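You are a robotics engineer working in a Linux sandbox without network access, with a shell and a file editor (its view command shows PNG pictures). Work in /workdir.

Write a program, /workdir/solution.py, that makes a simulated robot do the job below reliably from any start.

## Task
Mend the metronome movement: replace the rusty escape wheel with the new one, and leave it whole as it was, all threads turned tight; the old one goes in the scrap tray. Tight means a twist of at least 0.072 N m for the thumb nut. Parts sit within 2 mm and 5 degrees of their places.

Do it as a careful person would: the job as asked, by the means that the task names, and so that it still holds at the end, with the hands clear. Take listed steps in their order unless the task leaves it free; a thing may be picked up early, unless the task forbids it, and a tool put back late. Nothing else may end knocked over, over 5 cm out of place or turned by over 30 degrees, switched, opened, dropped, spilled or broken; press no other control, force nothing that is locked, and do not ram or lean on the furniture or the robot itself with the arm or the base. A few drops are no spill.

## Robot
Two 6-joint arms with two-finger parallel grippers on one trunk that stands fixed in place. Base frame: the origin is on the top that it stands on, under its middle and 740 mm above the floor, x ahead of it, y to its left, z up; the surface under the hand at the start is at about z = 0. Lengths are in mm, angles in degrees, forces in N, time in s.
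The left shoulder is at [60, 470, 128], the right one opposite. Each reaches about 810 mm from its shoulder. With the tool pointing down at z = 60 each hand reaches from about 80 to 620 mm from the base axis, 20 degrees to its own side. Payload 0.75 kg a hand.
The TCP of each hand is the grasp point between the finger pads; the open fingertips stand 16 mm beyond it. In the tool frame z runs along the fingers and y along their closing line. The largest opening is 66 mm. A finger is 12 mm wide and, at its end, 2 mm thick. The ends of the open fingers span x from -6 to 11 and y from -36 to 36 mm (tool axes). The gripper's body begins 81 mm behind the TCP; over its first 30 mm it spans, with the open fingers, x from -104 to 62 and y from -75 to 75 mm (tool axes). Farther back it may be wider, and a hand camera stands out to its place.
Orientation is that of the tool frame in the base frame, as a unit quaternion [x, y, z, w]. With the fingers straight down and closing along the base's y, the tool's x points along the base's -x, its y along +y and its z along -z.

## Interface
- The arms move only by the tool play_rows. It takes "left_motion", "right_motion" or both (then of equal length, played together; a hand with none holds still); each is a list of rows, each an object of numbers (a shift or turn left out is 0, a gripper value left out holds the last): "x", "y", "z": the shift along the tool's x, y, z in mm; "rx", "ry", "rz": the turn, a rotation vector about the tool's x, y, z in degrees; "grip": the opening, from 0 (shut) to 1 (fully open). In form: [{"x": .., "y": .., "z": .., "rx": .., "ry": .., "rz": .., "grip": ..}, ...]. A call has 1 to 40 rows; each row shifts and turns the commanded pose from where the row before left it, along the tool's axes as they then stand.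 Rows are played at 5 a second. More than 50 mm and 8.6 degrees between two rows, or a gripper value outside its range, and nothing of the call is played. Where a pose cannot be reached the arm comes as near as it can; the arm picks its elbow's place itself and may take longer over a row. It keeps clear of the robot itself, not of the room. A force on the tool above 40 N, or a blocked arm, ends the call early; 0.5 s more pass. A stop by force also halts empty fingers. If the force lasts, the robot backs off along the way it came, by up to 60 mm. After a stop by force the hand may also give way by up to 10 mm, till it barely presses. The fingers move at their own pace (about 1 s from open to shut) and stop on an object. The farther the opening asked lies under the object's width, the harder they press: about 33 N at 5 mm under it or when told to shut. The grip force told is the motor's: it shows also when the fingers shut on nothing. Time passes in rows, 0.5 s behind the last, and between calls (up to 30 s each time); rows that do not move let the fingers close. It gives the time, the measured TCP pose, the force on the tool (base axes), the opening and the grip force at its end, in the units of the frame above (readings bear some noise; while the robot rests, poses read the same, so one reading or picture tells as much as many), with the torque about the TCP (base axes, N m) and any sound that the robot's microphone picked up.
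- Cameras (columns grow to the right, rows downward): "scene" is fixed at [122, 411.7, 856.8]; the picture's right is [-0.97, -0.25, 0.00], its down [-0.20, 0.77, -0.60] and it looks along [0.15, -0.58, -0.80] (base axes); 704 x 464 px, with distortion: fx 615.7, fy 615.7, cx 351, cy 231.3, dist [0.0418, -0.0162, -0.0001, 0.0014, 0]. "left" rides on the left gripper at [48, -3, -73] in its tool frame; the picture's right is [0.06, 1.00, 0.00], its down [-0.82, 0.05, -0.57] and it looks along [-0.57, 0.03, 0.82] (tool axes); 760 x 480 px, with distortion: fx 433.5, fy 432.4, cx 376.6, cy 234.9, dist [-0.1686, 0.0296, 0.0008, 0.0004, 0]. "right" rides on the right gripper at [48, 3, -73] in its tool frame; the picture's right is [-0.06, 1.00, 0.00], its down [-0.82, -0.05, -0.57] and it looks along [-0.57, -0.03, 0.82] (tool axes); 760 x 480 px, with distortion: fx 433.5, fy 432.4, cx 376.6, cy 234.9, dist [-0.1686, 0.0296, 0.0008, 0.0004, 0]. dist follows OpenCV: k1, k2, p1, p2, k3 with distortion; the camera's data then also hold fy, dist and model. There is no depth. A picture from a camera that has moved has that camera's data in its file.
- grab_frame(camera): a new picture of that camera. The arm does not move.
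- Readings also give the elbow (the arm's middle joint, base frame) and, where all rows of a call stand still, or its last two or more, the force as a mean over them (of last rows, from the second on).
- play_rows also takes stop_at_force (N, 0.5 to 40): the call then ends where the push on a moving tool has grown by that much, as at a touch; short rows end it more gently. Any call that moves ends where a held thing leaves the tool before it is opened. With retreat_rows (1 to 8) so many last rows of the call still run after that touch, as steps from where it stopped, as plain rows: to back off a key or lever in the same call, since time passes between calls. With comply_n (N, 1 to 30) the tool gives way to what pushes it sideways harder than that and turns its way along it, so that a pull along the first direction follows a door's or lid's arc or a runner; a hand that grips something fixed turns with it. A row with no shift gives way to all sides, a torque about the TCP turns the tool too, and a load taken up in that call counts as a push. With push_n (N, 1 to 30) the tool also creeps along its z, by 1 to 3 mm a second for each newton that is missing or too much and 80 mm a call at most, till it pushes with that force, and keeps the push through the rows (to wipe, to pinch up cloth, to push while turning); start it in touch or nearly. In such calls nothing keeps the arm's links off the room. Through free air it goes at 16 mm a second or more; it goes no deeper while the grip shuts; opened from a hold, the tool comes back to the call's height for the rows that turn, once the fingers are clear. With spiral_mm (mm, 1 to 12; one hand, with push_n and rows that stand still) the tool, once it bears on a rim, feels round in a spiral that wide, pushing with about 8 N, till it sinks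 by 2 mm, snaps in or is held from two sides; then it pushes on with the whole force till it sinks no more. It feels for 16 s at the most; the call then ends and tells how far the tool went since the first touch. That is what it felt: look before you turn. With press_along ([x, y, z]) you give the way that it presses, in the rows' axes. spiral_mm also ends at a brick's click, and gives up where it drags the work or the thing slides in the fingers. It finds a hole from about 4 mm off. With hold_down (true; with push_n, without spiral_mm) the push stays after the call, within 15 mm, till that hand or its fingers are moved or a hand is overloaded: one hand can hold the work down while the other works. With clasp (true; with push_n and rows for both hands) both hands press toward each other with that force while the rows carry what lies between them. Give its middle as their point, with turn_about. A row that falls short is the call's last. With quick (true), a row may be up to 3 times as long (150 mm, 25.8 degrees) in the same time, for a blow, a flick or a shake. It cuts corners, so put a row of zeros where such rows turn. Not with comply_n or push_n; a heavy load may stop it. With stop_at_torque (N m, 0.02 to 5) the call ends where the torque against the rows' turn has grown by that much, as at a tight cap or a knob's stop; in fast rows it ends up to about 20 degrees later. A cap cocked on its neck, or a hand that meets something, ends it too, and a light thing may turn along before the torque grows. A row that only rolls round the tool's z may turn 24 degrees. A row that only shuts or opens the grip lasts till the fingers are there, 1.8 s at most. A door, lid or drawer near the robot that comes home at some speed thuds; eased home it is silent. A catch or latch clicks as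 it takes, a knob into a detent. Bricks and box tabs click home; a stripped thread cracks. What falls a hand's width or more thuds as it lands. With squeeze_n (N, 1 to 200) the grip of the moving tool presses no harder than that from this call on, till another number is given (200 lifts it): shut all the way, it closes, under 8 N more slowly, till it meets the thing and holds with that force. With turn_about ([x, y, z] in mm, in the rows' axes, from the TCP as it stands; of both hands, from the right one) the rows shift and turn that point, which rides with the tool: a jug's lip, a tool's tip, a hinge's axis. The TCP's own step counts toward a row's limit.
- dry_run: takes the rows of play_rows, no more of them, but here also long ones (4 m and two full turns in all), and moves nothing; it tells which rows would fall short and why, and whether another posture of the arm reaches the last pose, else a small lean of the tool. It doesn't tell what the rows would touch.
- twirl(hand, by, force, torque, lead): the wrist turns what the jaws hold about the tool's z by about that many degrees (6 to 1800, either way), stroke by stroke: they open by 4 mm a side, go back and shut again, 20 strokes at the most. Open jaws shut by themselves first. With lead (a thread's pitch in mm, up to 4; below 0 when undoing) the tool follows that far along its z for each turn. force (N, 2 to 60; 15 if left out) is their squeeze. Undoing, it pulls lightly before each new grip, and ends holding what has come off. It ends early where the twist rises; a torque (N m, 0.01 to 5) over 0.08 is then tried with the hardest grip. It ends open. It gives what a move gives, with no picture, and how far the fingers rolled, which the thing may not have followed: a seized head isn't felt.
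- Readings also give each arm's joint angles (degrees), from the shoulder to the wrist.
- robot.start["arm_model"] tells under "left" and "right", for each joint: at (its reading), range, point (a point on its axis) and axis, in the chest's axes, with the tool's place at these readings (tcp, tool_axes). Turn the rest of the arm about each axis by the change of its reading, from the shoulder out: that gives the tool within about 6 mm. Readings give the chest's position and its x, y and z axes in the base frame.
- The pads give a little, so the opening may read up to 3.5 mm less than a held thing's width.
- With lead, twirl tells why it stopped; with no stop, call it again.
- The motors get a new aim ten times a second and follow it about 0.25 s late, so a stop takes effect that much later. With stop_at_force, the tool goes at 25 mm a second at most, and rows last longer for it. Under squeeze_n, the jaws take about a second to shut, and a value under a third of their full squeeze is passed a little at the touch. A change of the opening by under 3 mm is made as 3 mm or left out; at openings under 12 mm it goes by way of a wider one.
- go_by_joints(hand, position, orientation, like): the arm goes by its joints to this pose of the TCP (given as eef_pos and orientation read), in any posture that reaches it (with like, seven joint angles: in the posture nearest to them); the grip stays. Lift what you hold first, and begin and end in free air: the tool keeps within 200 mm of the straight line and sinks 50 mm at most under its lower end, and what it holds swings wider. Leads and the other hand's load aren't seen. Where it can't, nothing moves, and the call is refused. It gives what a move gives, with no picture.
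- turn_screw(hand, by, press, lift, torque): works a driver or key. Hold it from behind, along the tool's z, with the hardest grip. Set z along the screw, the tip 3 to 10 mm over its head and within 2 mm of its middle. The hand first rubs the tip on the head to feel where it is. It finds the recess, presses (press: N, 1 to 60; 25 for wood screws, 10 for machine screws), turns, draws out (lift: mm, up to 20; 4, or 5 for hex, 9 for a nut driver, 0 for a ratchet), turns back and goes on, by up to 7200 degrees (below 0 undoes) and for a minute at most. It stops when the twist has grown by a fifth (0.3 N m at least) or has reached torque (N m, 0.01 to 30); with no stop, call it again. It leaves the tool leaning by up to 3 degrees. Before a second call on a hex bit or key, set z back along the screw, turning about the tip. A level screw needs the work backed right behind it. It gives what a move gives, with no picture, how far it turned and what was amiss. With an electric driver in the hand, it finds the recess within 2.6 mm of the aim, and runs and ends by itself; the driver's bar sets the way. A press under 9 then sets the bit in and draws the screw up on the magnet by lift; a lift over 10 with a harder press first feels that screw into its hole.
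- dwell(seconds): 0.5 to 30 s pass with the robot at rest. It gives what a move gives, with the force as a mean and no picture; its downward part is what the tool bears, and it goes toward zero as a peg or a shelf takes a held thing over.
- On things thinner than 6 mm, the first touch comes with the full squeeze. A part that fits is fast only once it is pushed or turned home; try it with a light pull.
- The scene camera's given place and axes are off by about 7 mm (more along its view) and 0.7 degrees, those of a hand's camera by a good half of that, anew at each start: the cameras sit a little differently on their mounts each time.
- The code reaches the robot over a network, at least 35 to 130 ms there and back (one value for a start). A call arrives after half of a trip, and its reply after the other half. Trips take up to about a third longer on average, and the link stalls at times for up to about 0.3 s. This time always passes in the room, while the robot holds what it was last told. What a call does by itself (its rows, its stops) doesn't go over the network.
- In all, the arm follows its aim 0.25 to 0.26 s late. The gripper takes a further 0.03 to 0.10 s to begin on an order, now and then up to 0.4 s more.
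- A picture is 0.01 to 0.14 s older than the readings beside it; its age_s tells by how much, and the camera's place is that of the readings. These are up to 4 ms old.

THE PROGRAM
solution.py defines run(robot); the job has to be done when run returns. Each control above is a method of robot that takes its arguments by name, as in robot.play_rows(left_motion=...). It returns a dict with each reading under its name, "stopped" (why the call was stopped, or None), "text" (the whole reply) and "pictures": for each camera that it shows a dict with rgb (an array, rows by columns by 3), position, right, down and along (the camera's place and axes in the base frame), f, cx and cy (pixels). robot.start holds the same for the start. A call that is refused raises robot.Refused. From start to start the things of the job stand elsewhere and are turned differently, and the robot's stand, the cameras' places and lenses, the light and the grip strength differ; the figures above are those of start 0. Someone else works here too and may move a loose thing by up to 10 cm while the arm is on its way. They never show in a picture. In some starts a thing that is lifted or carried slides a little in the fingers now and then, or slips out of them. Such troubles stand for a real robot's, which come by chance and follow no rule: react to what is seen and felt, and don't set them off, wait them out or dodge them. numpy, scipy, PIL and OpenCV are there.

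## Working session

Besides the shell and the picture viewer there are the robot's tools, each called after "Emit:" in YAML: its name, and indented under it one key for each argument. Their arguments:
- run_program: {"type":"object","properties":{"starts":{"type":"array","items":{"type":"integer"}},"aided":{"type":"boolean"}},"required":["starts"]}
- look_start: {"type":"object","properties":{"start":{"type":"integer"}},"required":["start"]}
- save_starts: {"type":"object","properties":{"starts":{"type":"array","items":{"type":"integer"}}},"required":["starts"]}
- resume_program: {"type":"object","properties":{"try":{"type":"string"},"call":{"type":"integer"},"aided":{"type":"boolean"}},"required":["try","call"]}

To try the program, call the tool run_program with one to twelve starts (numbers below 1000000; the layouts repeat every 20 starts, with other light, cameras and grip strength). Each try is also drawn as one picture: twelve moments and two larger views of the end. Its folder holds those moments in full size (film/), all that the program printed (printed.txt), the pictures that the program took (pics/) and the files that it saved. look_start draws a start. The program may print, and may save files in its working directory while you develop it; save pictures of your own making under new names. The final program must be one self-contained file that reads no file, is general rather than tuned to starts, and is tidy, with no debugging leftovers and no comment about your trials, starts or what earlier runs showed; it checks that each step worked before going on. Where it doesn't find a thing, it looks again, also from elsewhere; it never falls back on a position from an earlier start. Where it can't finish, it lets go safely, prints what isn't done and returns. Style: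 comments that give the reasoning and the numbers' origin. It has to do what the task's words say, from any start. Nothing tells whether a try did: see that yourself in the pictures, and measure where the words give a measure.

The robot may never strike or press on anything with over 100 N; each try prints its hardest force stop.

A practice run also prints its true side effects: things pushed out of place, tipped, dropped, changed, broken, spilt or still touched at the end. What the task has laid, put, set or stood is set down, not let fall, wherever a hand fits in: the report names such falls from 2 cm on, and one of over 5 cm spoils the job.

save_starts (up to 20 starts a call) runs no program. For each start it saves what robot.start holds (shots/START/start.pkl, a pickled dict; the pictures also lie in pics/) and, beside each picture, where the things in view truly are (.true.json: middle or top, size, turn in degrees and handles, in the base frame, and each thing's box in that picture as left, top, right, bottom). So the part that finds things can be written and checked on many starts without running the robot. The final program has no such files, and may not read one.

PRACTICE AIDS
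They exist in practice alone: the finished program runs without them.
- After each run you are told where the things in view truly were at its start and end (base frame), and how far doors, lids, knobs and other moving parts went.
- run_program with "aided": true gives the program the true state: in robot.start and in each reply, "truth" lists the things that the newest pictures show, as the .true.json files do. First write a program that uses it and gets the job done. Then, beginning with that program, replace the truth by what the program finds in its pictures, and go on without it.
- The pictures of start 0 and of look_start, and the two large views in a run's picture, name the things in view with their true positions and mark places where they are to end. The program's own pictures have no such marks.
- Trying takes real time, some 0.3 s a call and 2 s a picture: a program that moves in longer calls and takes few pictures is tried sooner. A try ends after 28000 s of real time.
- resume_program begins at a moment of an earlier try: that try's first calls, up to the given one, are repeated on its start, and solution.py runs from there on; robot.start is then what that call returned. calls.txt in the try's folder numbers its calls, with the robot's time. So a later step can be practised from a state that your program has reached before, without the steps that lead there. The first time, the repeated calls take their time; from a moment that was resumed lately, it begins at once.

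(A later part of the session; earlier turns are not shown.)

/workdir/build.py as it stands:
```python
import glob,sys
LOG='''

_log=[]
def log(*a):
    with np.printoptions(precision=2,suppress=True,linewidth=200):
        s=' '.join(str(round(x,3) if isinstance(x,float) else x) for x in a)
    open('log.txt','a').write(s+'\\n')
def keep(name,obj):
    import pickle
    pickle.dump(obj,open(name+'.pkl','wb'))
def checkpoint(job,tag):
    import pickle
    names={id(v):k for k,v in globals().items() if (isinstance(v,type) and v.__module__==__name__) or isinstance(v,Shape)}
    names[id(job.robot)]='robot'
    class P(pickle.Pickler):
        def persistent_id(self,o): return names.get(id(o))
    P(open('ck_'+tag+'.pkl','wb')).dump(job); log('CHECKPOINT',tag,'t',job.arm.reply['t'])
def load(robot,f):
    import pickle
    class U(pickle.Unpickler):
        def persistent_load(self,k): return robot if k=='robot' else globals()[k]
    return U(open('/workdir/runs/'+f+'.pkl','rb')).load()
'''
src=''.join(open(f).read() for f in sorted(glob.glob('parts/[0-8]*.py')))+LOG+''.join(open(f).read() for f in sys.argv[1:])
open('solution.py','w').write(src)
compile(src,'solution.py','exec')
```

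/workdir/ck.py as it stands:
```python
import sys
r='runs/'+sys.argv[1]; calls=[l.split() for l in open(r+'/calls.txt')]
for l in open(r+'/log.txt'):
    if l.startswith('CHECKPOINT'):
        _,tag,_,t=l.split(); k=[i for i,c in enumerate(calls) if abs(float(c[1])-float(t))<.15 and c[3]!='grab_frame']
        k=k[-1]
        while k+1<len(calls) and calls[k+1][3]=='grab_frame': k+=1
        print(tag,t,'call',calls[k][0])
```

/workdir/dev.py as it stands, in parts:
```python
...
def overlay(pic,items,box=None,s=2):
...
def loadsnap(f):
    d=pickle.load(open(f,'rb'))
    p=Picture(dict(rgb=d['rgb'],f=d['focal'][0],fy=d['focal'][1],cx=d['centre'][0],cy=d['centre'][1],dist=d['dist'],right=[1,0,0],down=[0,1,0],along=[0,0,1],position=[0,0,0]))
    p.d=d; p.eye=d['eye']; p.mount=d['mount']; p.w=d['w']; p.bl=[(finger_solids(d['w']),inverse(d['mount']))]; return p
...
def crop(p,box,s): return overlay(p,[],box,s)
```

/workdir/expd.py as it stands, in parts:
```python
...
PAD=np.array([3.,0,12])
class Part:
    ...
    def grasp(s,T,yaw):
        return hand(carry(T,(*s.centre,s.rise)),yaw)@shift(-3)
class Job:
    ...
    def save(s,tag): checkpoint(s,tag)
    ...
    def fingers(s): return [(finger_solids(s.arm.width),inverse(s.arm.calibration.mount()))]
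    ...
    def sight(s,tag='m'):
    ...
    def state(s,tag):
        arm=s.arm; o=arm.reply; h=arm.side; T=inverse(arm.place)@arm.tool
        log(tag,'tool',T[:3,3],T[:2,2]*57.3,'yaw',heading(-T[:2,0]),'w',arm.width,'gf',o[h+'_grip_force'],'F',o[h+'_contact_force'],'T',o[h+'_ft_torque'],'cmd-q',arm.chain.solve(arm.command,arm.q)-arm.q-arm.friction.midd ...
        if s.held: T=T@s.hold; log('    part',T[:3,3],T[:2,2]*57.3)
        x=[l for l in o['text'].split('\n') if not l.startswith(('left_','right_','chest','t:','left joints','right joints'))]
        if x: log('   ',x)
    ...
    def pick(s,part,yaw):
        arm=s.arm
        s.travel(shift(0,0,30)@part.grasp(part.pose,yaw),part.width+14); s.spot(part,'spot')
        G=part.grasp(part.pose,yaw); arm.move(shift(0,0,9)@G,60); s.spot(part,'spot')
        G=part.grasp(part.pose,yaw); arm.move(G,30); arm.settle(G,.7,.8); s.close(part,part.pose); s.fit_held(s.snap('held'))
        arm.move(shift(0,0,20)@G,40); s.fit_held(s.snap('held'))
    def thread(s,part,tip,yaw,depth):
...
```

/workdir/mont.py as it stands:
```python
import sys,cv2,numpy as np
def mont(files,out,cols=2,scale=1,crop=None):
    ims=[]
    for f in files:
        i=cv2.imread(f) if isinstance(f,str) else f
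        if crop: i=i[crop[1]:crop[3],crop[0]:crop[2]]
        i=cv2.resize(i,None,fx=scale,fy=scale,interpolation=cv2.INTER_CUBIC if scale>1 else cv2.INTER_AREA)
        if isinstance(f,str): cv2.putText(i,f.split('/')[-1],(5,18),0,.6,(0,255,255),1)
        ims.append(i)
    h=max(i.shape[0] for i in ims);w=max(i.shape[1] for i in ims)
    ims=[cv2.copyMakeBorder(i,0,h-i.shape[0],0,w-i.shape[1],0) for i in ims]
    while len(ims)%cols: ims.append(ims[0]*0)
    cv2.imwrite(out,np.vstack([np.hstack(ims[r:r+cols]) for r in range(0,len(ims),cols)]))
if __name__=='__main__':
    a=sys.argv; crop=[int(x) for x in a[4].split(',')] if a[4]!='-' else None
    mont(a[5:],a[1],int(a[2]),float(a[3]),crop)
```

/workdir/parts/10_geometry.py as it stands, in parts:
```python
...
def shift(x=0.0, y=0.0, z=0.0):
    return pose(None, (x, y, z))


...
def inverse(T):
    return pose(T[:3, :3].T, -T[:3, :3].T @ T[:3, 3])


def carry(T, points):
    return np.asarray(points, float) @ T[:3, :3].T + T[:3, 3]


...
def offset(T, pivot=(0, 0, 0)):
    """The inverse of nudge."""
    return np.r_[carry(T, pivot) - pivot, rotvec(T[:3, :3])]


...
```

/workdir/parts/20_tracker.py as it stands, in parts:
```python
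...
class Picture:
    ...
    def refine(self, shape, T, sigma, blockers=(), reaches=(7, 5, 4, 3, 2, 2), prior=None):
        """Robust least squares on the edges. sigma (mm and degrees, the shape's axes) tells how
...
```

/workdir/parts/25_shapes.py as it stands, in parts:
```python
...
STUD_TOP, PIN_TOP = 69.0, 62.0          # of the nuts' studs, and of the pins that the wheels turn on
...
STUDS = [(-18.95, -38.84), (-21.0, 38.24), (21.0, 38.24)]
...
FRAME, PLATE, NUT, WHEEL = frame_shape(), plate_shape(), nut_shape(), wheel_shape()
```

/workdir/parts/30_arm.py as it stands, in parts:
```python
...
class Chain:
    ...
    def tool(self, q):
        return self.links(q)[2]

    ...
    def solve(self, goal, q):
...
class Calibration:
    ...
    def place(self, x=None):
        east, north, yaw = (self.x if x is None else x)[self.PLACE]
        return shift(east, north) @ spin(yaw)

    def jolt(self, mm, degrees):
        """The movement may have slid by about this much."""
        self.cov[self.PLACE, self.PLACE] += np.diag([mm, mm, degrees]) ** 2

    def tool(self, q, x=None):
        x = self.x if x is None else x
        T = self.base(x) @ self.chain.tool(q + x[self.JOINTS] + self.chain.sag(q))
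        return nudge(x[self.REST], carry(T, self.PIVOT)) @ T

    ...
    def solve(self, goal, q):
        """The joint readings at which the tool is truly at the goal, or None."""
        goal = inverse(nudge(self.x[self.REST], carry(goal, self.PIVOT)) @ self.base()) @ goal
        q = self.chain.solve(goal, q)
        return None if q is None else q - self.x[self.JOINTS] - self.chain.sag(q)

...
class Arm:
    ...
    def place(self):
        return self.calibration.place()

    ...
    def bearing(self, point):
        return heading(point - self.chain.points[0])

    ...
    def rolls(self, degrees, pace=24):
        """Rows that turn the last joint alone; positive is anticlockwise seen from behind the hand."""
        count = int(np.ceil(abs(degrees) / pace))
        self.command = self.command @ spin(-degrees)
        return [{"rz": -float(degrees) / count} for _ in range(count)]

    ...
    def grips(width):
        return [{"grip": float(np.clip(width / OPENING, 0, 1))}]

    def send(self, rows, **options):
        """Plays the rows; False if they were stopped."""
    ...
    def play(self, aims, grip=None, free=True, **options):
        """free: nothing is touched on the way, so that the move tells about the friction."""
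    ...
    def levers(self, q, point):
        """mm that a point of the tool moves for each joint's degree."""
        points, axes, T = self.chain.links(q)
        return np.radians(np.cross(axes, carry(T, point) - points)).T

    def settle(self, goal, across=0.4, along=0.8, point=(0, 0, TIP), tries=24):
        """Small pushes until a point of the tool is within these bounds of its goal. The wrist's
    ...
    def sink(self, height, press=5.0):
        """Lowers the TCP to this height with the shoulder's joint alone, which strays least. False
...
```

```bash
cd /workdir && ./lg 022
```

```text
seat 0.927 [-2.35 -3.51  0.1   0.24 -0.2  -0.11]
sight 13 m share 0.862 630 sg [48.95 44.63 17.35  4.26  5.68 13.91] innov [16.93  5.14  0.04 -0.45 -1.35 -0.84]
sight 14 m share 0.763 796 sg [1.28 1.69 1.32 0.87 0.83 0.5 ] innov [-0.5   1.29 -1.45 -0.09 -0.12 -0.15]
sight 15 m share 0.78 722 sg [1.   1.   1.08 0.64 0.64 0.5 ] innov [-0.44  0.22 -0.2   0.24 -0.2   0.11]
sight 16 m share 0.755 668 sg [1.2  1.8  1.39 1.09 0.81 0.5 ] innov [-0.14 -0.12 -0.73 -0.81 -0.54 -0.2 ]
sight 17 m share 0.71 696 sg [1.  1.  1.  0.5 0.5 0.5] innov [ 0.25  0.06 -0.73  0.33  0.02 -0.1 ]
spot new 0.518 115 [ 0.01  0.45  0.01 -0.   -0.01 -0.  ]
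spot new 0.492 115 [-0.01  0.08 -0.01 -0.01 -0.    0.  ]
settle 0 [-0.44  0.34 -0.52  0.13  0.03  0.05]
closed tool [ -60.29 -102.87   43.92] [ 0.03 -0.08] yaw -0.715 w 21.8 gf 17.8 F [3.6, 7.2, 0.3] T [-0.18, 0.19, -0.02] cmd-q [-0.    0.01 -0.07  0.06  0.04  0.05]
    part [ -63.37 -102.84   13.  ] [-0. -0.]
held new 0.546 96 tight [-0.53 -0.07 -0.05  0.03 -0.11  0.  ] wide 0.574 [-0.08 -0.07 -0.91  0.29 -1.36 -0.  ]
held new 0.58 96 tight [-0.51 -0.08 -0.03  0.02 -0.09  0.  ] wide 0.595 [-0.18 -0.07 -0.66  0.28 -1.08  0.  ]
CHECKPOINT newheld t 730.4
held new 0.547 95 tight [-0.38 -0.13 -0.04  0.05  0.02  0.  ] wide 0.563 [ 0.02 -0.14 -0.98  0.68 -1.73 -0.  ]
sight 22 over share 0.762 300 sg [1.  1.  1.  0.5 0.5 0.5] innov [-0.21  0.14 -0.12 -0.07 -0.04 -0.13]
held new 0.551 96 tight [-0.33 -0.07 -0.01  0.06 -0.01  0.  ] wide 0.589 [-0.06 -0.1  -0.75  0.93 -1.96 -0.  ]
sight 23 over share 0.763 279 sg [1.  1.  1.  0.5 0.5 0.5] innov [ 0.08 -0.19 -0.3  -0.    0.07 -0.05]
settle 4 [ 0.06  0.2   0.58  0.17 -0.11  0.11]
hover tool [  5.5  -21.84  94.35] [-0.14 -0.04] yaw -65.754 w 21.8 gf 17.7 F [-1.4, -1.7, -1.6] T [0.04, 0.06, -0.01] cmd-q [ 0.01 -0.17  0.18 -0.   -0.13  0.  ]
    part [  4.   -18.75  63.42] [ 0.02 -0.03]
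held new 0.545 95 tight [-0.36 -0.11 -0.01  0.06 -0.1  -0.  ] wide 0.568 [-0.04 -0.12 -0.8   0.83 -2.2  -0.  ]
sight 24 hover share 0.756 267 sg [1.  1.  1.  0.5 0.5 0.5] innov [ 0.11  0.22 -0.08  0.03  0.08 -0.03]
hover tool [  5.46 -21.92  94.38] [-0.13 -0.04] yaw -65.747 w 21.8 gf 17.7 F [-1.4, -1.7, -1.6] T [0.04, 0.06, -0.01] cmd-q [ 0.01 -0.17  0.18 -0.   -0.13  0.  ]
    part [  3.93 -18.84  63.45] [-0.03  0.04]
sink 5.454 0.0 4.386
sink 1.068 0.0 3.093
sunk tool [  5.37 -21.64  86.9 ] [-0.5  -0.52] yaw -65.812 w 21.8 gf 18.3 F [-1.8, -1.3, -0.9] T [0.14, 0.03, 0.01] cmd-q [ 0.02 -0.28  0.01 -0.1   0.2  -0.04]
    part [  3.65 -18.82  55.96] [0.34 0.53]
lower tool [  5.2  -20.77  78.9 ] [-0.31  0.01] yaw -65.376 w 21.4 gf 17.3 F [4.7, 11.0, 3.1] T [-0.23, 0.11, 0.03] cmd-q [-0.04 -0.34  0.21 -0.11  0.06  0.3 ]
    part [  3.55 -17.68  47.97] [ 0.15 -0.  ]
lower tool [  5.34 -20.88  74.1 ] [-0.21  0.22] yaw -65.595 w 21.4 gf 17.3 F [-1.1, -0.8, 1.2] T [-0.1, 0.17, -0.03] cmd-q [-0.02  0.    0.22 -0.12 -0.06  0.1 ]
    part [  3.77 -17.67  43.18] [ 0.05 -0.21]
lower tool [  5.51 -20.87  66.1 ] [-0.06  0.06] yaw -65.722 w 21.4 gf 17.5 F [0.5, 1.9, 2.2] T [-0.22, 0.07, 0.01] cmd-q [-0.08 -0.12  0.25  0.09 -0.03 -0.12]
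    part [  4.02 -17.74  35.17] [-0.1  -0.06]
sink 4.174 0.0 2.281
seated tool [  5.41 -21.02  63.82] [-0.23 -0.07] yaw -65.762 w 21.4 gf 17.6 F [1.8, 2.9, 3.3] T [0.0, -0.01, -0.01] cmd-q [ 0.03  0.21 -0.04 -0.1   0.07  0.01]
    part [  3.83 -17.96  32.89] [0.07 0.07]
held new 0.54 94 tight [-0.04 -0.13  0.03  0.02 -0.25 -0.  ] wide 0.588 [-0.44 -0.13  1.53  0.14 -5.27  0.  ]
sight 26 seated share 0.703 225 sg [1.  1.  1.  0.5 0.5 0.5] innov [ 0.12  0.04 -0.36  0.07  0.09 -0.07]
sight 27 newin share 0.66 359 sg [1.04 1.04 1.   0.5  0.5  1.01] innov [-0.03 -0.17  0.13 -0.01 -0.09 -0.03]
CHECKPOINT newin t 760.1
sight 28 m share 0.757 779 sg [4.08 4.08 1.   0.5  0.5  4.02] innov [-0.22  0.08  0.18  0.09 -0.13  0.16]
spot plate 0.835 310 [ 0.92 -0.24  0.36 -0.16 -0.08 -0.04]
spot plate 0.854 296 [ 0.12 -0.07  0.08 -0.32 -0.02 -0.03]
settle 11 [ 0.9  -0.49  1.11 -0.09 -0.28 -0.09]
closed tool [105.93  16.04  33.4 ] [-0.28  0.09] yaw 0.568 w 13.3 gf 30.9 F [-1.4, 1.2, 1.1] T [-0.23, -0.06, -0.02] cmd-q [-0.04  0.02 -0.13 -0.   -0.    0.  ]
    part [90.71 10.63 13.44] [-0.09  0.48]
held plate 0.85 249 tight [ 0.17 -0.04 -0.03 -0.1   0.25  0.28] wide 0.859 [ 0.16  0.04 -0.05 -0.32  0.41  0.28]
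held plate 0.828 250 tight [ 0.19 -0.04 -0.04 -0.1   0.27  0.32] wide 0.831 [ 0.19  0.02 -0.05 -0.27  0.41  0.32]
CHECKPOINT plateheld t 798.9
held plate 0.818 249 tight [ 0.2  -0.11 -0.02  0.07  0.27  0.34] wide 0.82 [ 0.21 -0.12 -0.03  0.11  0.37  0.37]
sight 33 over share 0.957 12 sg [1.  1.  1.  0.5 0.5 0.5] innov [ 0.01  0.04  0.03  0.01 -0.01 -0.01]
held plate 0.817 250 tight [ 0.21 -0.11 -0.03  0.07  0.27  0.35] wide 0.82 [ 0.22 -0.11 -0.04  0.1   0.38  0.38]
sight 34 over share 0.869 13 sg [1.  1.  1.  0.5 0.5 0.5] innov [ 0.21 -0.07  0.01  0.   -0.02 -0.03]
settle 10 [ 0.37 -0.33 -0.75 -0.08  0.16  0.11]
hover tool [14.57  5.44 91.83] [0.15 0.39] yaw 0.107 w 13.3 gf 31.1 F [-3.9, 6.2, -3.6] T [-0.2, -0.2, -0.02] cmd-q [-0.02  0.17 -0.19 -0.    0.    0.  ]
    part [-0.35  0.15 71.71] [-0.24  0.11]
held plate 0.811 250 tight [ 0.21 -0.1  -0.04  0.09  0.28  0.35] wide 0.813 [ 0.22 -0.11 -0.05  0.12  0.39  0.38]
sight 35 hover share 0.904 10 sg [1.  1.  1.  0.5 0.5 0.5] innov [ 0.05  0.14  0.03  0.01 -0.   -0.02]
hover tool [14.55  5.38 91.8 ] [0.15 0.38] yaw 0.115 w 13.3 gf 31.1 F [-3.9, 6.2, -3.6] T [-0.2, -0.2, -0.02] cmd-q [-0.02  0.17 -0.19 -0.    0.    0.  ]
    part [-0.37  0.09 71.68] [-0.24  0.1 ]
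sink 5.729 0.0 3.123
sink 2.605 0.0 1.0
sink 1.606 2.0 3.122
sunk tool [14.37  5.6  84.56] [-0.28  1.03] yaw 0.041 w 13.3 gf 30.9 F [3.3, -6.6, -1.2] T [0.21, 0.0, -0.01] cmd-q [ 0.02 -0.22  0.06 -0.07  0.01  0.11]
    part [-0.71  0.56 64.49] [ 0.2  -0.55]
lower tool [15.01  5.53 79.67] [-0.12  0.64] yaw 0.318 w 13.3 gf 30.8 F [4.3, -6.5, -2.0] T [0.01, 0.07, 0.01] cmd-q [-0.01 -0.13 -0.05  0.08  0.04 -0.13]
    part [ 0.01  0.28 59.59] [ 0.04 -0.16]
sink 3.596 0.0 0.617
sink 2.979 2.0 0.176
seated tool [15.06  5.59 78.88] [-0.21  0.82] yaw 0.217 w 13.3 gf 31.1 F [4.5, -7.6, 3.5] T [-0.09, 0.32, -0.04] cmd-q [ 0.01  0.3   0.16  0.01 -0.17  0.11]
    part [ 0.03  0.43 58.8 ] [ 0.12 -0.34]
sight 39 plateon share 0.844 377 sg [1.08 1.16 1.   0.5  0.5  1.06] innov [-0.26  0.15  0.39 -0.23  0.05 -0.05]
CHECKPOINT plateon t 832.9
```

```bash
cd /workdir && ls runs/022_start3/*.pkl | xargs -n1 basename | tr '\n' ' '; python ck.py 022_start3; cat > v.py <<'E'
from dev import *
L=lambda n:loadsnap(glob.glob('runs/022_start3/s%03d_*.pkl'%n)[0])
ims=[]
for n in (19,21,24,25,26,27):
    p=L(n); ims.append(overlay(p,[(WHEEL,inverse(p.mount)@p.d['hold'],p.bl)] if n==21 else [],(250,90,510,290),1.95))
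for n in (33,35,38):
    p=L(n); ims.append(crop(p,(60,0,700,480),.8))
mont(ims,'/tmp/a.png',3,1)
E
python v.py
```

```text
ck_newheld.pkl ck_newin.pkl ck_plateheld.pkl ck_plateon.pkl s013_m.pkl s014_m.pkl s015_m.pkl s016_m.pkl s017_m.pkl s018_spot.pkl s019_spot.pkl s020_held.pkl s021_held.pkl s022_over.pkl s023_over.pkl s024_hover.pkl s025_sunk.pkl s026_seated.pkl s027_newin.pkl s028_m.pkl s029_spot.pkl s030_spot.pkl s031_held.pkl s032_held.pkl s033_over.pkl s034_over.pkl s035_hover.pkl s036_sunk.pkl s037_lower.pkl s038_seated.pkl s039_plateon.pkl newheld 730.4 call 370
newin 760.1 call 391
plateheld 798.9 call 416
plateon 832.9 call 444
```

View /tmp/a.png

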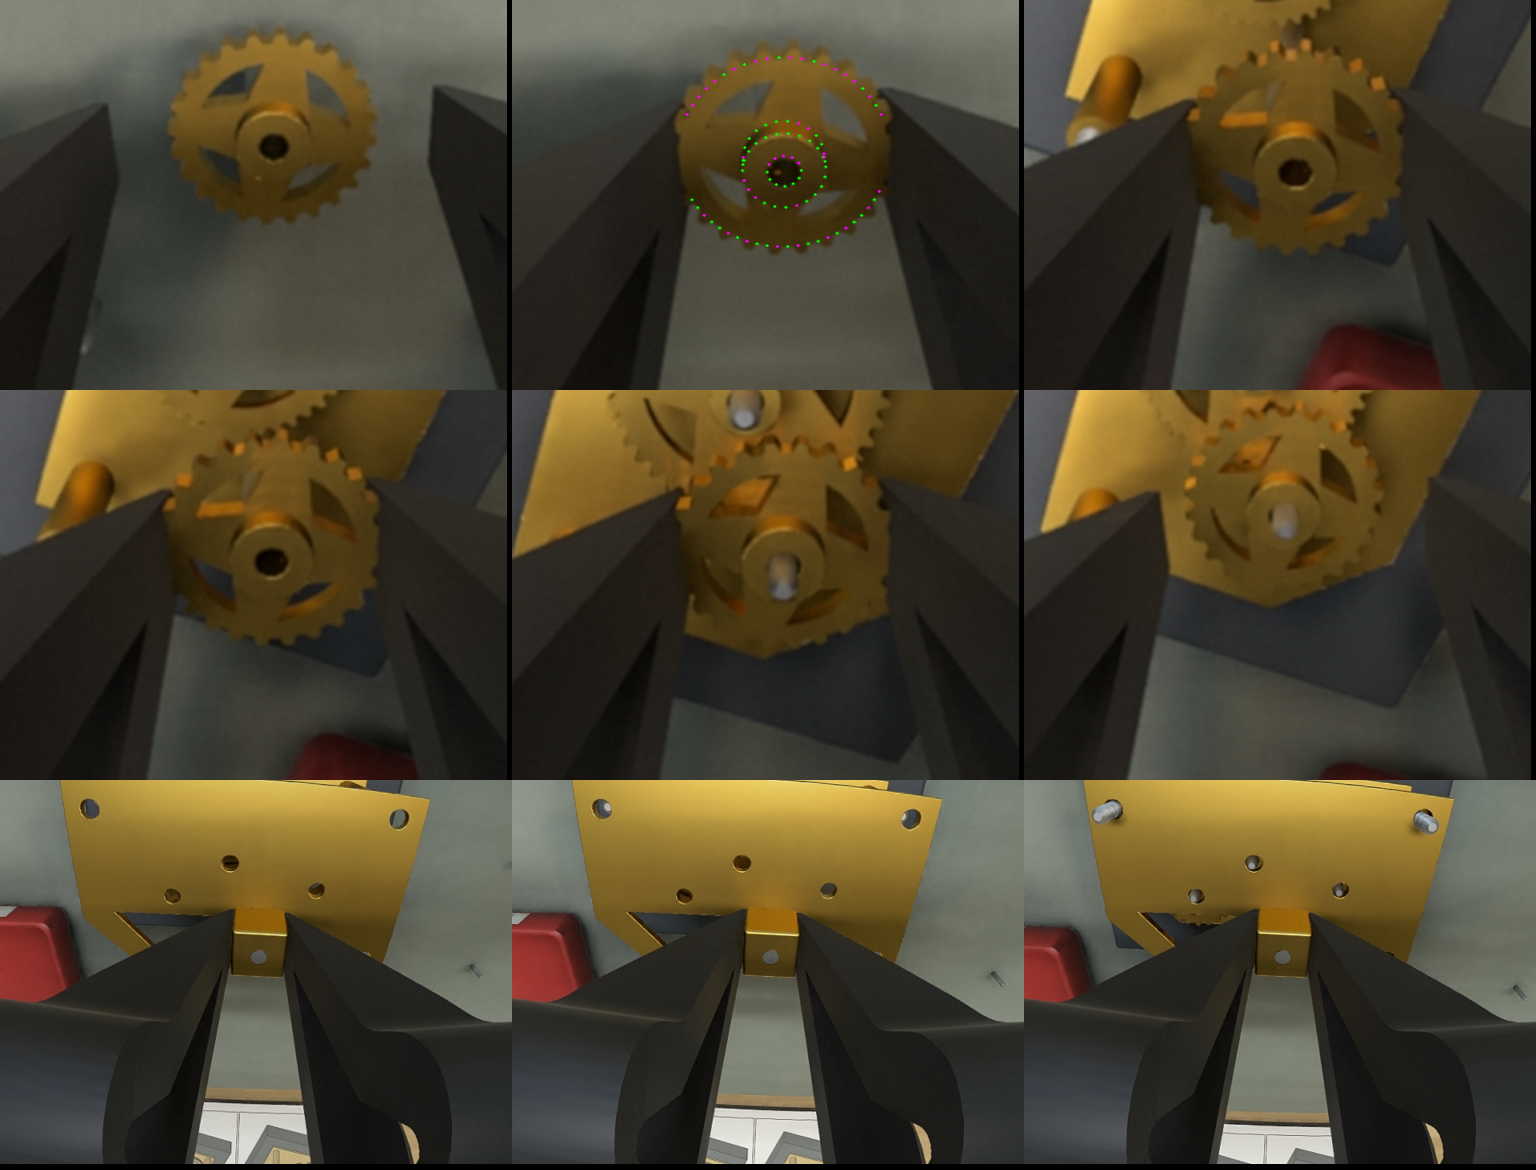

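```bash
cd /workdir && cat >> expd.py <<'E'
def sweep(arm,centre,q7,press=0,pace=22):
    n=int(np.ceil(abs(q7-arm.q[5])/pace))+1; aims=[]; F=arm.friction
    q=arm.q.copy(); J=arm.levers(q,(0,0,12))[:2,3:5]; prev=q.copy()
    for a in np.linspace(arm.q[5],q7,n+1)[1:]:
        q[5]=a; q[3:5]+=np.linalg.solve(J,(centre-carry(arm.calibration.tool(q),PAD))[:2])
        aims.append(q+F.middle+np.r_[0,press,0,.5*F.band[3:5]*np.clip((q-prev)[3:5]/.1,-1,1),0]); prev=q.copy()
    return aims+[q+F.middle+np.r_[0,press,0,0,0,0]]
def nutz(s,pic,k,z):
    arm=s.arm; T=inverse(arm.eye)@arm.place@shift(*STUDS[k],z); bl=s.fingers()
    f=max((pic.refine(NUT,T@shift(0,0,d),[.15,.15,3,.1,.1,.1],bl,(4,3,2,2)) for d in (-2,0,2)),key=lambda f:f.matched)
    o=offset(inverse(T)@f.T); log('nut',f.share,o[:2],z+o[2]); return z+o[2]
E
cat > exp1.py <<'E'
def run(robot):
    s=load(robot,'022_start3/ck_plateon'); arm=s.arm; k=0; nut=s.nuts[k]
    s.pick(nut,0)
    c=carry(arm.place,(*STUDS[k],0)); yaw=arm.bearing(c)+163
    goal=s.thread(nut,STUD_TOP,yaw,3); arm.sink(goal(62)[2,3],1); s.state('rest'); s.save('rest')
    z=64
    for i in range(9):
        c=carry(arm.place,(*STUDS[k],z+18.5))
        if i: arm.play(sweep(arm,c,163),quick=True); s.state('back'); arm.send(arm.grips(0),squeeze_n=8)
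        ok=arm.play(sweep(arm,c,-163,.7),free=False,quick=True,stop_at_torque=.05); s.state('turned')
        s.held=None; arm.send(arm.grips(22)); arm.calibration.jolt(.3,.5); pic=s.sight('stroke'); z=nutz(s,pic,k,z-.5); log('place',arm.calibration.x[15:18])
        s.save('stroke%d'%i)
E
python build.py expd.py exp1.py
```

```text
(no output)
```

Emit:
resume_program:
  try: "022_start3"
  call: 444
  aided: true

```text
start 3: the program ran to its end; ended at 958 s after 70 calls; force stops 0; side effects: none; picture: runs/023_start3/film.png
truly, at the start (base frame, mm): spring barrel middle [300.0, 40.0, 45.0], turned -90.0 degrees; centre wheel middle [294.0, 17.0, 45.0], turned -90.0 degrees; new wheel middle [237.0, -83.0, 25.0], turned -103.0 degrees; front plate middle [300.0, 20.0, 66.0], turned -90.0 degrees; thumb nut middle [279.0, 58.0, 66.0], turned -90.0 degrees; thumb nut middle [321.0, 58.0, 66.0], turned -90.0 degrees; thumb nut middle [281.0, -19.0, 66.0], turned -90.0 degrees; rusty escape wheel middle [304.0, 1.0, 45.0], turned -90.0 degrees; scrap tray top [380.0, -115.0, 17.0], turned -90.0 degrees; metronome case middle [388.0, -242.0, 58.0], turned 0.0 degrees; scrap tray middle [380.0, -115.0, 23.0], turned -90.0 degrees; movement frame middle [300.0, 20.0, 41.0], turned -90.0 degrees; metronome workboard middle [335.0, 20.0, 13.0], turned -90.0 degrees; metronome leaflet middle [611.0, -73.0, 133.0], turned -91.0 degrees
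truly, at the end (base frame, mm): spring barrel middle [300.0, 40.0, 45.0], turned -90.0 degrees; centre wheel middle [294.0, 16.0, 45.0], turned -90.0 degrees; new wheel middle [304.0, 1.0, 45.0], turned -172.0 degrees; front plate middle [300.0, 20.0, 66.0], turned -90.0 degrees; thumb nut middle [230.0, 91.0, 19.0], turned 93.0 degrees; thumb nut middle [372.0, 95.0, 19.0], turned 65.0 degrees; thumb nut middle [281.0, -19.0, 66.0], turned 164.0 degrees; rusty escape wheel middle [239.0, 154.0, 25.0], turned -90.0 degrees; scrap tray top [380.0, -115.0, 17.0], turned -90.0 degrees; movement frame middle [300.0, 20.0, 41.0], turned -90.0 degrees; metronome workboard middle [335.0, 20.0, 13.0], turned -90.0 degrees; scrap tray middle [380.0, -115.0, 23.0], turned -90.0 degrees; metronome case middle [388.0, -242.0, 58.0], turned 0.0 degrees; metronome leaflet middle [611.0, -73.0, 133.0], turned -91.0 degrees; teal t-shirt middle [308.0, -631.0, 32.0], its own corners (two of the hem, then the upper outer ends) [[229.0, -635.0, 1.0], [301.0, -627.0, 1.0], [358.0, -729.0, 1.0], [253.0, -554.0, 1.0]], the middle of its top edge [392.0, -653.0, 5.0], 20% lying open
```

```bash
cd /workdir && ./lg 023 | grep -v "part \["
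```

```text
spot nut0 0.87 68 [ 0.25  0.45  0.01 -0.    0.01 -0.  ]
spot nut0 0.681 68 [-0.18 -0.09  0.03  0.   -0.   -0.  ]
settle 3 [ 0.15 -0.66 -0.75  0.04  0.07  0.22]
closed tool [-67.44  22.12  32.39] [0.03 0.04] yaw 0.295 w 14.0 gf 14.9 F [-1.9, 6.1, -0.2] T [-0.23, -0.14, -0.04] cmd-q [ 0.01  0.19 -0.16 -0.01 -0.11  0.  ]
held nut0 0.675 40 tight [ 0.04 -0.    0.01  0.01 -0.02 -0.  ] wide 0.684 [ 0.44  0.04 -0.3  -0.09  1.58  0.  ]
held nut0 0.716 40 tight [ 0.07  0.01  0.01  0.01 -0.   -0.  ] wide 0.711 [-0.04 -0.03  0.18  0.18  0.16 -0.  ]
held nut0 0.632 39 tight [-0.   -0.   -0.02  0.    0.16  0.  ] wide 0.703 [ 0.4   0.07 -0.33 -0.11  2.86 -0.  ]
sight 44 over share 0.805 420 sg [1.07 1.   1.   0.5  0.5  0.5 ] innov [ 0.46  0.31 -0.11  0.01 -0.14  0.08]
held nut0 0.627 40 tight [ 0.07  0.11 -0.01 -0.    0.12  0.  ] wide 0.681 [ 0.36  0.12 -0.24 -0.02  2.26  0.  ]
sight 45 over share 0.778 404 sg [1.  1.  1.  0.5 0.5 0.5] innov [-0.5  -0.13 -0.11 -0.03  0.06 -0.05]
settle 3 [-0.2   0.26  0.27 -0.02 -0.05  0.2 ]
hover tool [-18.92 -36.6   90.07] [-0.05 -0.03] yaw 95.909 w 14.0 gf 14.9 F [0.7, -1.1, -0.1] T [0.22, 0.16, 0.02] cmd-q [-0.03 -0.08 -0.01  0.01  0.    0.  ]
held nut0 0.673 39 tight [ 0.08  0.04 -0.01  0.    0.1   0.  ] wide 0.712 [ 0.37  0.08 -0.24  0.02  2.03  0.  ]
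sight 46 hover share 0.768 397 sg [1.  1.  1.  0.5 0.5 0.5] innov [-0.16  0.23 -0.01  0.05 -0.02 -0.02]
hover tool [-18.85 -36.68  90.08] [-0.05 -0.03] yaw 95.913 w 14.0 gf 14.9 F [0.7, -1.1, -0.1] T [0.22, 0.16, 0.02] cmd-q [-0.03 -0.08 -0.01  0.01  0.    0.  ]
sink 4.71 0.0 3.771
sink 0.939 0.0 2.041
sunk tool [-19.34 -36.56  84.26] [-0.41  0.53] yaw 95.869 w 14.0 gf 14.9 F [-1.7, 3.6, -4.0] T [-0.25, -0.15, 0.01] cmd-q [-0.   -0.13  0.12 -0.11 -0.09  0.05]
sink 2.897 0.0 0.019
rest tool [-19.4  -36.66  84.24] [-0.63  0.61] yaw 95.895 w 14.0 gf 15.2 F [0.0, -2.0, 2.0] T [0.2, 0.09, -0.03] cmd-q [ 0.05  0.15  0.28 -0.17 -0.28  0.04]
CHECKPOINT rest t 870.0
turned tool [-20.53 -37.26  83.26] [-1.3   0.59] yaw 132.667 w 14.0 gf 15.3 F [0.7, -1.3, 2.4] T [0.21, 0.07, 0.05] cmd-q [ 0.09  0.41  0.32 -0.24 -0.15 -0.3 ]
sight 48 stroke share 0.746 484 sg [1.   1.   1.   0.5  0.5  1.02] innov [-0.01 -0.25  0.02 -0.38 -0.23 -0.06]
nut 0.707 [-0.   -0.03] 63.269
place [285.19  14.98  -0.53]
CHECKPOINT stroke0 t 875.8
back tool [-20.19 -36.33  83.7 ] [-1.28  0.85] yaw 98.023 w 22.2 gf 0.1 F [-3.9, 7.9, -3.1] T [-0.15, -0.19, -0.03] cmd-q [ 0.    0.01  0.02 -0.04  0.03  0.29]
turned tool [-21.24 -36.09  83.65] [-1.49  0.97] yaw 132.865 w 13.7 gf 5.2 F [-4.2, 7.9, 1.4] T [-0.05, -0.07, 0.03] cmd-q [-0.13  0.73 -0.12  0.26 -0.11 -0.49]
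sight 49 stroke share 0.749 498 sg [1.   1.   1.   0.5  0.5  1.02] innov [ 0.04  0.12  0.31 -0.33 -0.16 -0.01]
nut 0.726 [-0.05 -0.04] 62.713
place [285.19  15.15  -0.57]
CHECKPOINT stroke1 t 887.6
back tool [-18.5  -36.61  83.06] [-0.74  0.96] yaw 98.029 w 21.4 gf 0.1 F [1.1, -1.9, -0.7] T [0.08, -0.04, -0.02] cmd-q [ 0.   -0.    0.    0.12  0.15  0.26]
turned tool [-20.53 -37.21  81.58] [-0.93  0.89] yaw 132.708 w 13.7 gf 7.0 F [-3.8, 11.3, 0.2] T [-0.29, -0.01, 0.0] cmd-q [-0.06  0.66 -0.22  0.17  0.39 -0.51]
sight 50 stroke share 0.746 483 sg [1.   1.   1.   0.5  0.5  1.02] innov [-0.05 -0.15  0.38 -0.27 -0.08  0.05]
nut 0.758 [-0.05 -0.06] 62.224
place [285.13  15.07  -0.54]
CHECKPOINT stroke2 t 898.9
back tool [-18.37 -35.54  79.27] [-0.3   1.31] yaw 98.069 w 21.4 gf 0.1 F [5.1, -13.0, 1.7] T [0.28, 0.08, 0.01] cmd-q [-0.01  0.    0.13  0.14  0.2   0.18]
turned tool [-21.14 -36.44  78.19] [-0.91  1.37] yaw 131.91 w 13.7 gf 7.3 F [-6.3, 17.3, -0.4] T [-0.19, -0.23, -0.01] cmd-q [-0.02  0.46  0.24  0.   -0.37  0.12]
sight 51 stroke share 0.764 457 sg [1.   1.   1.   0.5  0.5  1.02] innov [-0.09 -0.12 -0.16 -0.19 -0.1   0.  ]
nut 0.694 [-0.03 -0.05] 61.275
place [285.03  14.98  -0.54]
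CHECKPOINT stroke3 t 910.8
back tool [-18.84 -37.4   80.37] [-0.36  1.31] yaw 97.383 w 21.4 gf 0.0 F [2.0, -5.4, 0.1] T [0.09, -0.04, -0.02] cmd-q [-0.   -0.01 -0.04  0.06  0.15  0.34]
turned tool [-20.45 -37.13  79.95] [-0.77  1.5 ] yaw 132.167 w 13.7 gf 7.4 F [0.5, -1.0, 3.2] T [0.1, -0.04, -0.01] cmd-q [-0.04  0.6   0.07  0.17  0.03 -0.21]
sight 52 stroke share 0.746 460 sg [1.   1.   1.   0.5  0.5  1.02] innov [ 0.18 -0.1   0.09 -0.19 -0.09  0.06]
nut 0.746 [-0.04 -0.05] 60.809
place [285.19  14.91  -0.49]
CHECKPOINT stroke4 t 922.6
back tool [-19.01 -36.7   78.81] [-0.27  1.56] yaw 97.759 w 21.4 gf 0.2 F [0.6, -2.8, -1.9] T [-0.21, -0.16, -0.03] cmd-q [ 0.01 -0.01  0.11  0.09  0.21  0.2 ]
turned tool [-21.21 -36.17  77.26] [-0.85  1.94] yaw 132.04 w 13.7 gf 7.0 F [-0.2, -0.6, 1.7] T [0.19, 0.14, 0.04] cmd-q [-0.06  0.44  0.14  0.15 -0.34 -0.2 ]
sight 53 stroke share 0.716 455 sg [1.   1.   1.   0.5  0.5  1.02] innov [ 0.2   0.03 -0.12 -0.16 -0.11  0.03]
nut 0.754 [-0.08 -0.08] 60.042
place [285.36  14.94  -0.46]
CHECKPOINT stroke5 t 934.0
back tool [-18.55 -36.95  77.49] [0.   1.74] yaw 97.301 w 21.4 gf 0.0 F [5.3, -13.8, 2.0] T [0.29, 0.09, -0.03] cmd-q [ 0.   -0.01 -0.01  0.11  0.14  0.29]
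turned tool [-22.2  -39.05  76.76] [-1.09  1.2 ] yaw -176.856 w 14.0 gf 7.2 F [0.6, -2.4, 1.5] T [0.28, 0.0, 0.05] cmd-q [-0.08 -0.07  0.8  -0.03 -0.81 -0.23]
    ['stopped in row 15 (left hand): the torque grew by the amount asked; the commanded pose is now the measured one']
sight 54 stroke share 0.784 312 sg [1.   1.   1.   0.5  0.5  1.04] innov [-0.17  0.42 -0.02 -0.21 -0.02 -0.03]
nut 0.68 [-0.   -0.05] 60.12
place [285.27  15.27  -0.54]
CHECKPOINT stroke6 t 945.7
back tool [-19.11 -36.46  80.67] [-0.08  2.28] yaw 98.397 w 21.8 gf 0.0 F [0.4, 1.1, 0.0] T [-0.05, 0.05, -0.01] cmd-q [ 0.09 -0.02 -0.46  0.11 -0.04  0.1 ]
turned tool [-19.21 -36.49  80.18] [0.02 2.36] yaw 93.032 w 14.0 gf 6.3 F [1.7, -4.8, 1.5] T [0.13, 0.0, -0.02] cmd-q [ 0.09  0.02 -0.61 -0.16  0.17  0.67]
    ['stopped in row 2 (left hand): the torque grew by the amount asked; the commanded pose is now the measured one']
sight 55 stroke share 0.756 425 sg [1.   1.   1.   0.5  0.5  1.06] innov [-0.08 -0.09 -0.16  0.3  -0.01 -0.23]
nut 0.687 [0.02 0.01] 60.133
place [285.23  15.16  -0.74]
CHECKPOINT stroke7 t 952.7
back tool [-19.9  -35.68  79.29] [-0.43  2.16] yaw 97.508 w 21.8 gf 0.2 F [-0.5, 1.6, 0.3] T [-0.25, -0.01, -0.02] cmd-q [-0.78 -0.03  0.73  0.34 -0.13  0.28]
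turned tool [-19.17 -35.32  78.74] [-0.2   2.35] yaw 93.461 w 14.0 gf 6.5 F [-0.8, 4.4, -0.8] T [-0.2, -0.21, 0.03] cmd-q [-0.83 -0.03  0.4   0.62 -0.04  0.39]
    ['stopped in row 2 (left hand): the torque grew by the amount asked; the commanded pose is now the measured one']
sight 56 stroke share 0.741 428 sg [1.   1.   1.   0.5  0.5  1.02] innov [-0.04 -0.35 -0.3   0.12 -0.04 -0.03]
nut 0.685 [0.02 0.  ] 60.106
place [285.18  14.83  -0.75]
CHECKPOINT stroke8 t 957.7
```

```bash
cd /workdir && python ck.py 023_start3; cat > exp1.py <<'E'
def run(robot):
    s=load(robot,'023_start3/ck_stroke5'); arm=s.arm; k=0; nut=s.nuts[k]
    print([t for t in robot.start['truth'] if 'nut' in t['name']])
    c=carry(arm.place,(*STUDS[k],79))
    G=nut.grasp(arm.place@nut.home,arm.bearing(c)+163); arm.play(sweep(arm,c,163),quick=True); arm.settle(G,1,1); s.state('at')
    arm.send(arm.grips(0),squeeze_n=25)
    arm.play(sweep(arm,c,-70,0),free=False,quick=True,stop_at_torque=.05); s.state('turned'); s.save('near')
    for i in range(40):
        r=3
        arm.send(arm.rolls(-r,1)+[{}]*3); o=arm.reply
        log('q7',arm.q[5],'lag',(arm.chain.solve(arm.command,arm.q)-arm.q)[5],'T',o['left_ft_torque'],'w',arm.width,[l for l in o['text'].split('\n') if not l.startswith(('left','right','chest','t:'))])
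        if i%4==3: arm.calibration.jolt(1,2); s.sight(); log('place',arm.calibration.x[15:18])
E
python build.py expd.py exp1.py
```

```text
rest 870.0 call 471
stroke0 875.8 call 474
stroke1 887.6 call 479
stroke2 898.9 call 484
stroke3 910.8 call 489
stroke4 922.6 call 494
stroke5 934.0 call 499
stroke6 945.7 call 504
stroke7 952.7 call 509
stroke8 957.7 call 514
```

Emit:
resume_program:
  try: "023_start3"
  call: 499
  aided: true

```text
start 3: the program ran to its end; ended at 1022 s after 57 calls; force stops 0; side effects: clock nut is still touched; picture: runs/024_start3/film.png
truly, at the start (base frame, mm): spring barrel middle [300.0, 40.0, 45.0], turned -90.0 degrees; centre wheel middle [294.0, 17.0, 45.0], turned -90.0 degrees; new wheel middle [237.0, -83.0, 25.0], turned -103.0 degrees; front plate middle [300.0, 20.0, 66.0], turned -90.0 degrees; thumb nut middle [279.0, 58.0, 66.0], turned -90.0 degrees; thumb nut middle [321.0, 58.0, 66.0], turned -90.0 degrees; thumb nut middle [281.0, -19.0, 66.0], turned -90.0 degrees; rusty escape wheel middle [304.0, 1.0, 45.0], turned -90.0 degrees; scrap tray top [380.0, -115.0, 17.0], turned -90.0 degrees; metronome case middle [388.0, -242.0, 58.0], turned 0.0 degrees; scrap tray middle [380.0, -115.0, 23.0], turned -90.0 degrees; movement frame middle [300.0, 20.0, 41.0], turned -90.0 degrees; metronome workboard middle [335.0, 20.0, 13.0], turned -90.0 degrees; metronome leaflet middle [611.0, -73.0, 133.0], turned -91.0 degrees
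truly, at the end (base frame, mm): spring barrel middle [300.0, 38.0, 45.0], turned -90.0 degrees; centre wheel middle [294.0, 15.0, 45.0], turned -90.0 degrees; new wheel middle [304.0, -1.0, 45.0], turned -172.0 degrees; front plate middle [300.0, 19.0, 66.0], turned -90.0 degrees; thumb nut middle [230.0, 90.0, 19.0], turned 93.0 degrees; thumb nut middle [373.0, 94.0, 19.0], turned 65.0 degrees; thumb nut middle [281.0, -21.0, 66.0], turned 141.0 degrees; rusty escape wheel middle [239.0, 153.0, 25.0], turned -90.0 degrees; scrap tray top [380.0, -115.0, 17.0], turned -90.0 degrees; movement frame middle [300.0, 18.0, 41.0], turned -90.0 degrees; metronome workboard middle [335.0, 20.0, 13.0], turned -90.0 degrees; scrap tray middle [380.0, -115.0, 23.0], turned -90.0 degrees; metronome case middle [388.0, -242.0, 58.0], turned 0.0 degrees; metronome leaflet middle [611.0, -73.0, 133.0], turned -91.0 degrees; teal t-shirt middle [308.0, -631.0, 32.0], its own corners (two of the hem, then the upper outer ends) [[229.0, -635.0, 1.0], [301.0, -627.0, 1.0], [358.0, -729.0, 1.0], [253.0, -554.0, 1.0]], the middle of its top edge [392.0, -653.0, 5.0], 20% lying open
[{'name': 'thumb nut', 'centre': [230.0, 91.0, 19.0], 'size': [15.0, 15.0, 11.0], 'yaw': 93.0, 'tilt': 0, 'foot_top_z': [13.0, 24.0]}, {'name': 'thumb nut', 'centre': [372.0, 95.0, 19.0], 'size': [15.0, 15.0, 11.0], 'yaw': 65.0, 'tilt': 0, 'foot_top_z': [13.0, 24.0]}, {'name': 'thumb nut', 'centre': [281.0, -19.0, 66.0], 'size': [15.0, 15.0, 11.0], 'yaw': 65.0, 'tilt': 0, 'foot_top_z': [61.0, 72.0]}]
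```

```bash
cd /workdir && ./lg 024 | grep -v "part \["; cat runs/024*/printed.txt
```

```text
settle 4 [-0.62  0.48 -0.62 -0.07  0.48  0.33]
at tool [-18.78 -36.35  79.12] [0.48 0.07] yaw 95.801 w 21.4 gf 0.0 F [2.2, -7.4, 1.3] T [0.26, 0.05, 0.01] cmd-q [-0.    0.05  0.03 -0.    0.04  0.  ]
turned tool [-20.66 -40.16  78.94] [-0.14 -1.02] yaw -134.547 w 13.3 gf 24.5 F [-4.3, 10.0, -0.9] T [-0.21, -0.11, 0.01] cmd-q [ 0.08 -0.08  0.14 -0.05 -0.25 -0.5 ]
CHECKPOINT near t 948.3
q7 -72.51 lag -0.173 T [0.41, 0.22, 0.05] w 13.3 []
q7 -75.624 lag -0.058 T [0.28, 0.16, 0.04] w 13.3 []
q7 -78.205 lag -0.477 T [0.36, 0.17, 0.1] w 13.3 []
q7 -81.38 lag -0.302 T [0.38, 0.2, 0.06] w 13.3 []
sight 54 m share 0.792 202 sg [2.15 2.15 1.   0.5  0.5  4.01] innov [-0.02  0.58 -0.13 -0.33 -0.09  0.1 ]
place [285.38  15.5   -0.46]
q7 -84.298 lag -0.384 T [0.36, 0.18, 0.05] w 13.3 []
q7 -87.312 lag -0.369 T [0.34, 0.19, 0.09] w 13.3 []
q7 -90.683 lag 0.002 T [0.37, 0.12, 0.07] w 13.3 []
q7 -93.377 lag -0.305 T [0.37, 0.17, 0.09] w 13.3 []
sight 55 m share 0.806 229 sg [2.02 2.02 1.   0.5  0.5  4.01] innov [ 0.13 -0.17  0.2  -0.19 -0.19  0.16]
place [285.47  15.32  -0.35]
q7 -96.201 lag -0.48 T [0.39, 0.12, 0.08] w 13.3 []
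q7 -99.314 lag -0.368 T [0.41, 0.15, 0.07] w 13.3 []
q7 -102.286 lag -0.396 T [0.41, 0.12, 0.06] w 13.3 []
q7 -105.311 lag -0.371 T [0.39, 0.18, 0.09] w 13.3 []
sight 56 m share 0.818 288 sg [2.02 2.02 1.   0.5  0.5  4.01] innov [-0.08 -0.22 -0.14 -0.13 -0.11  0.01]
place [285.38  15.13  -0.35]
q7 -108.101 lag -0.581 T [-0.23, -0.19, 0.09] w 13.3 []
q7 -110.991 lag -0.691 T [0.25, 0.07, 0.14] w 13.3 []
q7 -113.886 lag -0.797 T [0.34, 0.16, 0.11] w 13.3 []
q7 -116.897 lag -0.786 T [0.44, 0.14, 0.13] w 13.3 []
sight 57 m share 0.794 365 sg [2.02 2.02 1.   0.5  0.5  4.01] innov [ 0.24 -0.34  0.01 -0.1  -0.05 -0.03]
place [285.6   14.82  -0.38]
q7 -119.924 lag -0.759 T [0.45, 0.12, 0.18] w 13.3 []
q7 -122.822 lag -0.862 T [-0.03, 0.02, 0.12] w 13.3 []
q7 -125.717 lag -0.968 T [0.28, 0.05, 0.19] w 13.3 []
q7 -128.485 lag -1.201 T [-0.05, -0.02, 0.16] w 13.3 []
sight 58 m share 0.759 547 sg [2.02 2.02 1.   0.5  0.5  4.01] innov [ 0.06 -0.34  0.05 -0.05  0.01 -0.04]
place [285.66  14.49  -0.43]
q7 -131.703 lag -0.983 T [0.3, 0.03, 0.17] w 13.3 []
q7 -134.406 lag -1.281 T [0.22, -0.01, 0.18] w 13.3 []
q7 -137.989 lag -0.698 T [0.4, 0.07, 0.18] w 13.7 []
q7 -141.092 lag -0.597 T [0.35, 0.07, 0.2] w 13.7 []
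sight 59 m share 0.814 654 sg [2.02 2.02 1.   0.5  0.5  4.  ] innov [ 0.21 -0.52  0.49 -0.27 -0.04 -0.08]
place [285.86  14.02  -0.51]
q7 -144.208 lag -0.482 T [-0.17, -0.22, 0.09] w 13.7 []
q7 -147.03 lag -0.661 T [-0.15, -0.23, 0.15] w 14.0 []
q7 -149.902 lag -0.79 T [-0.17, -0.22, 0.09] w 14.0 []
q7 -152.877 lag -0.815 T [-0.17, -0.19, 0.09] w 14.0 []
sight 60 m share 0.774 577 sg [2.01 2.02 1.   0.5  0.5  4.  ] innov [-0.01 -0.18  0.29 -0.2  -0.04 -0.12]
place [285.84  13.87  -0.64]
q7 -156.222 lag -0.471 T [-0.19, -0.18, 0.09] w 14.0 []
q7 -159.395 lag -0.299 T [-0.19, -0.13, 0.09] w 14.0 []
q7 -162.113 lag -0.583 T [-0.11, -0.07, 0.05] w 13.7 []
q7 -165.595 lag -0.101 T [-0.07, -0.12, 0.02] w 13.7 []
sight 61 m share 0.696 433 sg [2.02 2.02 1.   0.5  0.5  4.  ] innov [-0.02 -0.15  0.   -0.12 -0.24  0.16]
place [285.79  13.74  -0.46]
q7 -168.913 lag 0.215 T [-0.21, -0.16, -0.03] w 13.3 []
q7 -171.919 lag 0.22 T [-0.07, -0.06, -0.03] w 13.3 []
q7 -174.398 lag -0.302 T [-0.26, -0.15, 0.04] w 13.3 []
q7 -175.026 lag -2.676 T [0.29, 0.26, 0.02] w 13.3 []
sight 62 m share 0.689 388 sg [2.01 2.02 1.   0.5  0.5  4.01] innov [-0.28 -0.03 -0.25 -0.16 -0.13 -0.03]
place [285.5   13.71  -0.49]
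q7 -175.197 lag -5.506 T [0.28, 0.1, 0.01] w 12.9 []
q7 -175.175 lag -8.529 T [-0.02, 0.12, 0.07] w 12.9 []
q7 -175.114 lag -11.591 T [0.21, 0.26, 0.08] w 12.9 []
q7 -174.989 lag -14.717 T [0.12, 0.18, 0.12] w 13.3 []
sight 63 m share 0.704 392 sg [2.01 2.01 1.   0.5  0.5  4.01] innov [-0.13 -0.13 -0.26 -0.2   0.   -0.07]
place [285.39  13.59  -0.57]
[{'name': 'thumb nut', 'centre': [230.0, 91.0, 19.0], 'size': [15.0, 15.0, 11.0], 'yaw': 93.0, 'tilt': 0, 'foot_top_z': [13.0, 24.0]}, {'name': 'thumb nut', 'centre': [372.0, 95.0, 19.0], 'size': [15.0, 15.0, 11.0], 'yaw': 65.0, 'tilt': 0, 'foot_top_z': [13.0, 24.0]}, {'name': 'thumb nut', 'centre': [281.0, -19.0, 66.0], 'size': [15.0, 15.0, 11.0], 'yaw': 65.0, 'tilt': 0, 'foot_top_z': [61.0, 72.0]}]
```

```bash
cd /workdir && cat > exp1.py <<'E'
def run(robot):
    s=load(robot,'023_start3/ck_stroke5'); arm=s.arm; k=0; nut=s.nuts[k]
    def yaw():
        t=robot.grab_frame(camera='left')['truth']; return [(x['yaw'],x['centre']) for x in t if 'nut' in x['name'] and x['centre'][2]>50],[x['yaw'] for x in t if 'frame' in x['name']]
    c=carry(arm.place,(*STUDS[k],79))
    G=nut.grasp(arm.place@nut.home,arm.bearing(c)+163); arm.play(sweep(arm,c,163),quick=True); arm.settle(G,1,1); s.state('at')
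    arm.send(arm.grips(0),squeeze_n=15)
    arm.play(sweep(arm,c,-70,0),free=False,quick=True); s.state('turned'); log(yaw())
    arm.send(arm.grips(22)); arm.play(sweep(arm,c,60),quick=True); arm.settle(nut.grasp(arm.place@nut.home,arm.bearing(c)+60),.8,1)
    arm.send(arm.grips(0),squeeze_n=200); s.state('grip'); s.save('near')
    for i in range(34):
        a=sweep(arm,c,arm.q[5]-5,0,2); arm.play(a+[a[-1]]*4,free=False); o=arm.reply
        log('q7',arm.q[5],'lag',(arm.chain.solve(arm.command,arm.q)-arm.q)[5],'T',o['left_ft_torque'],'w',arm.width,yaw(),[l for l in o['text'].split('\n') if not l.startswith(('left','right','chest','t:'))])
E
python build.py expd.py exp1.py
```

```text
(no output)
```

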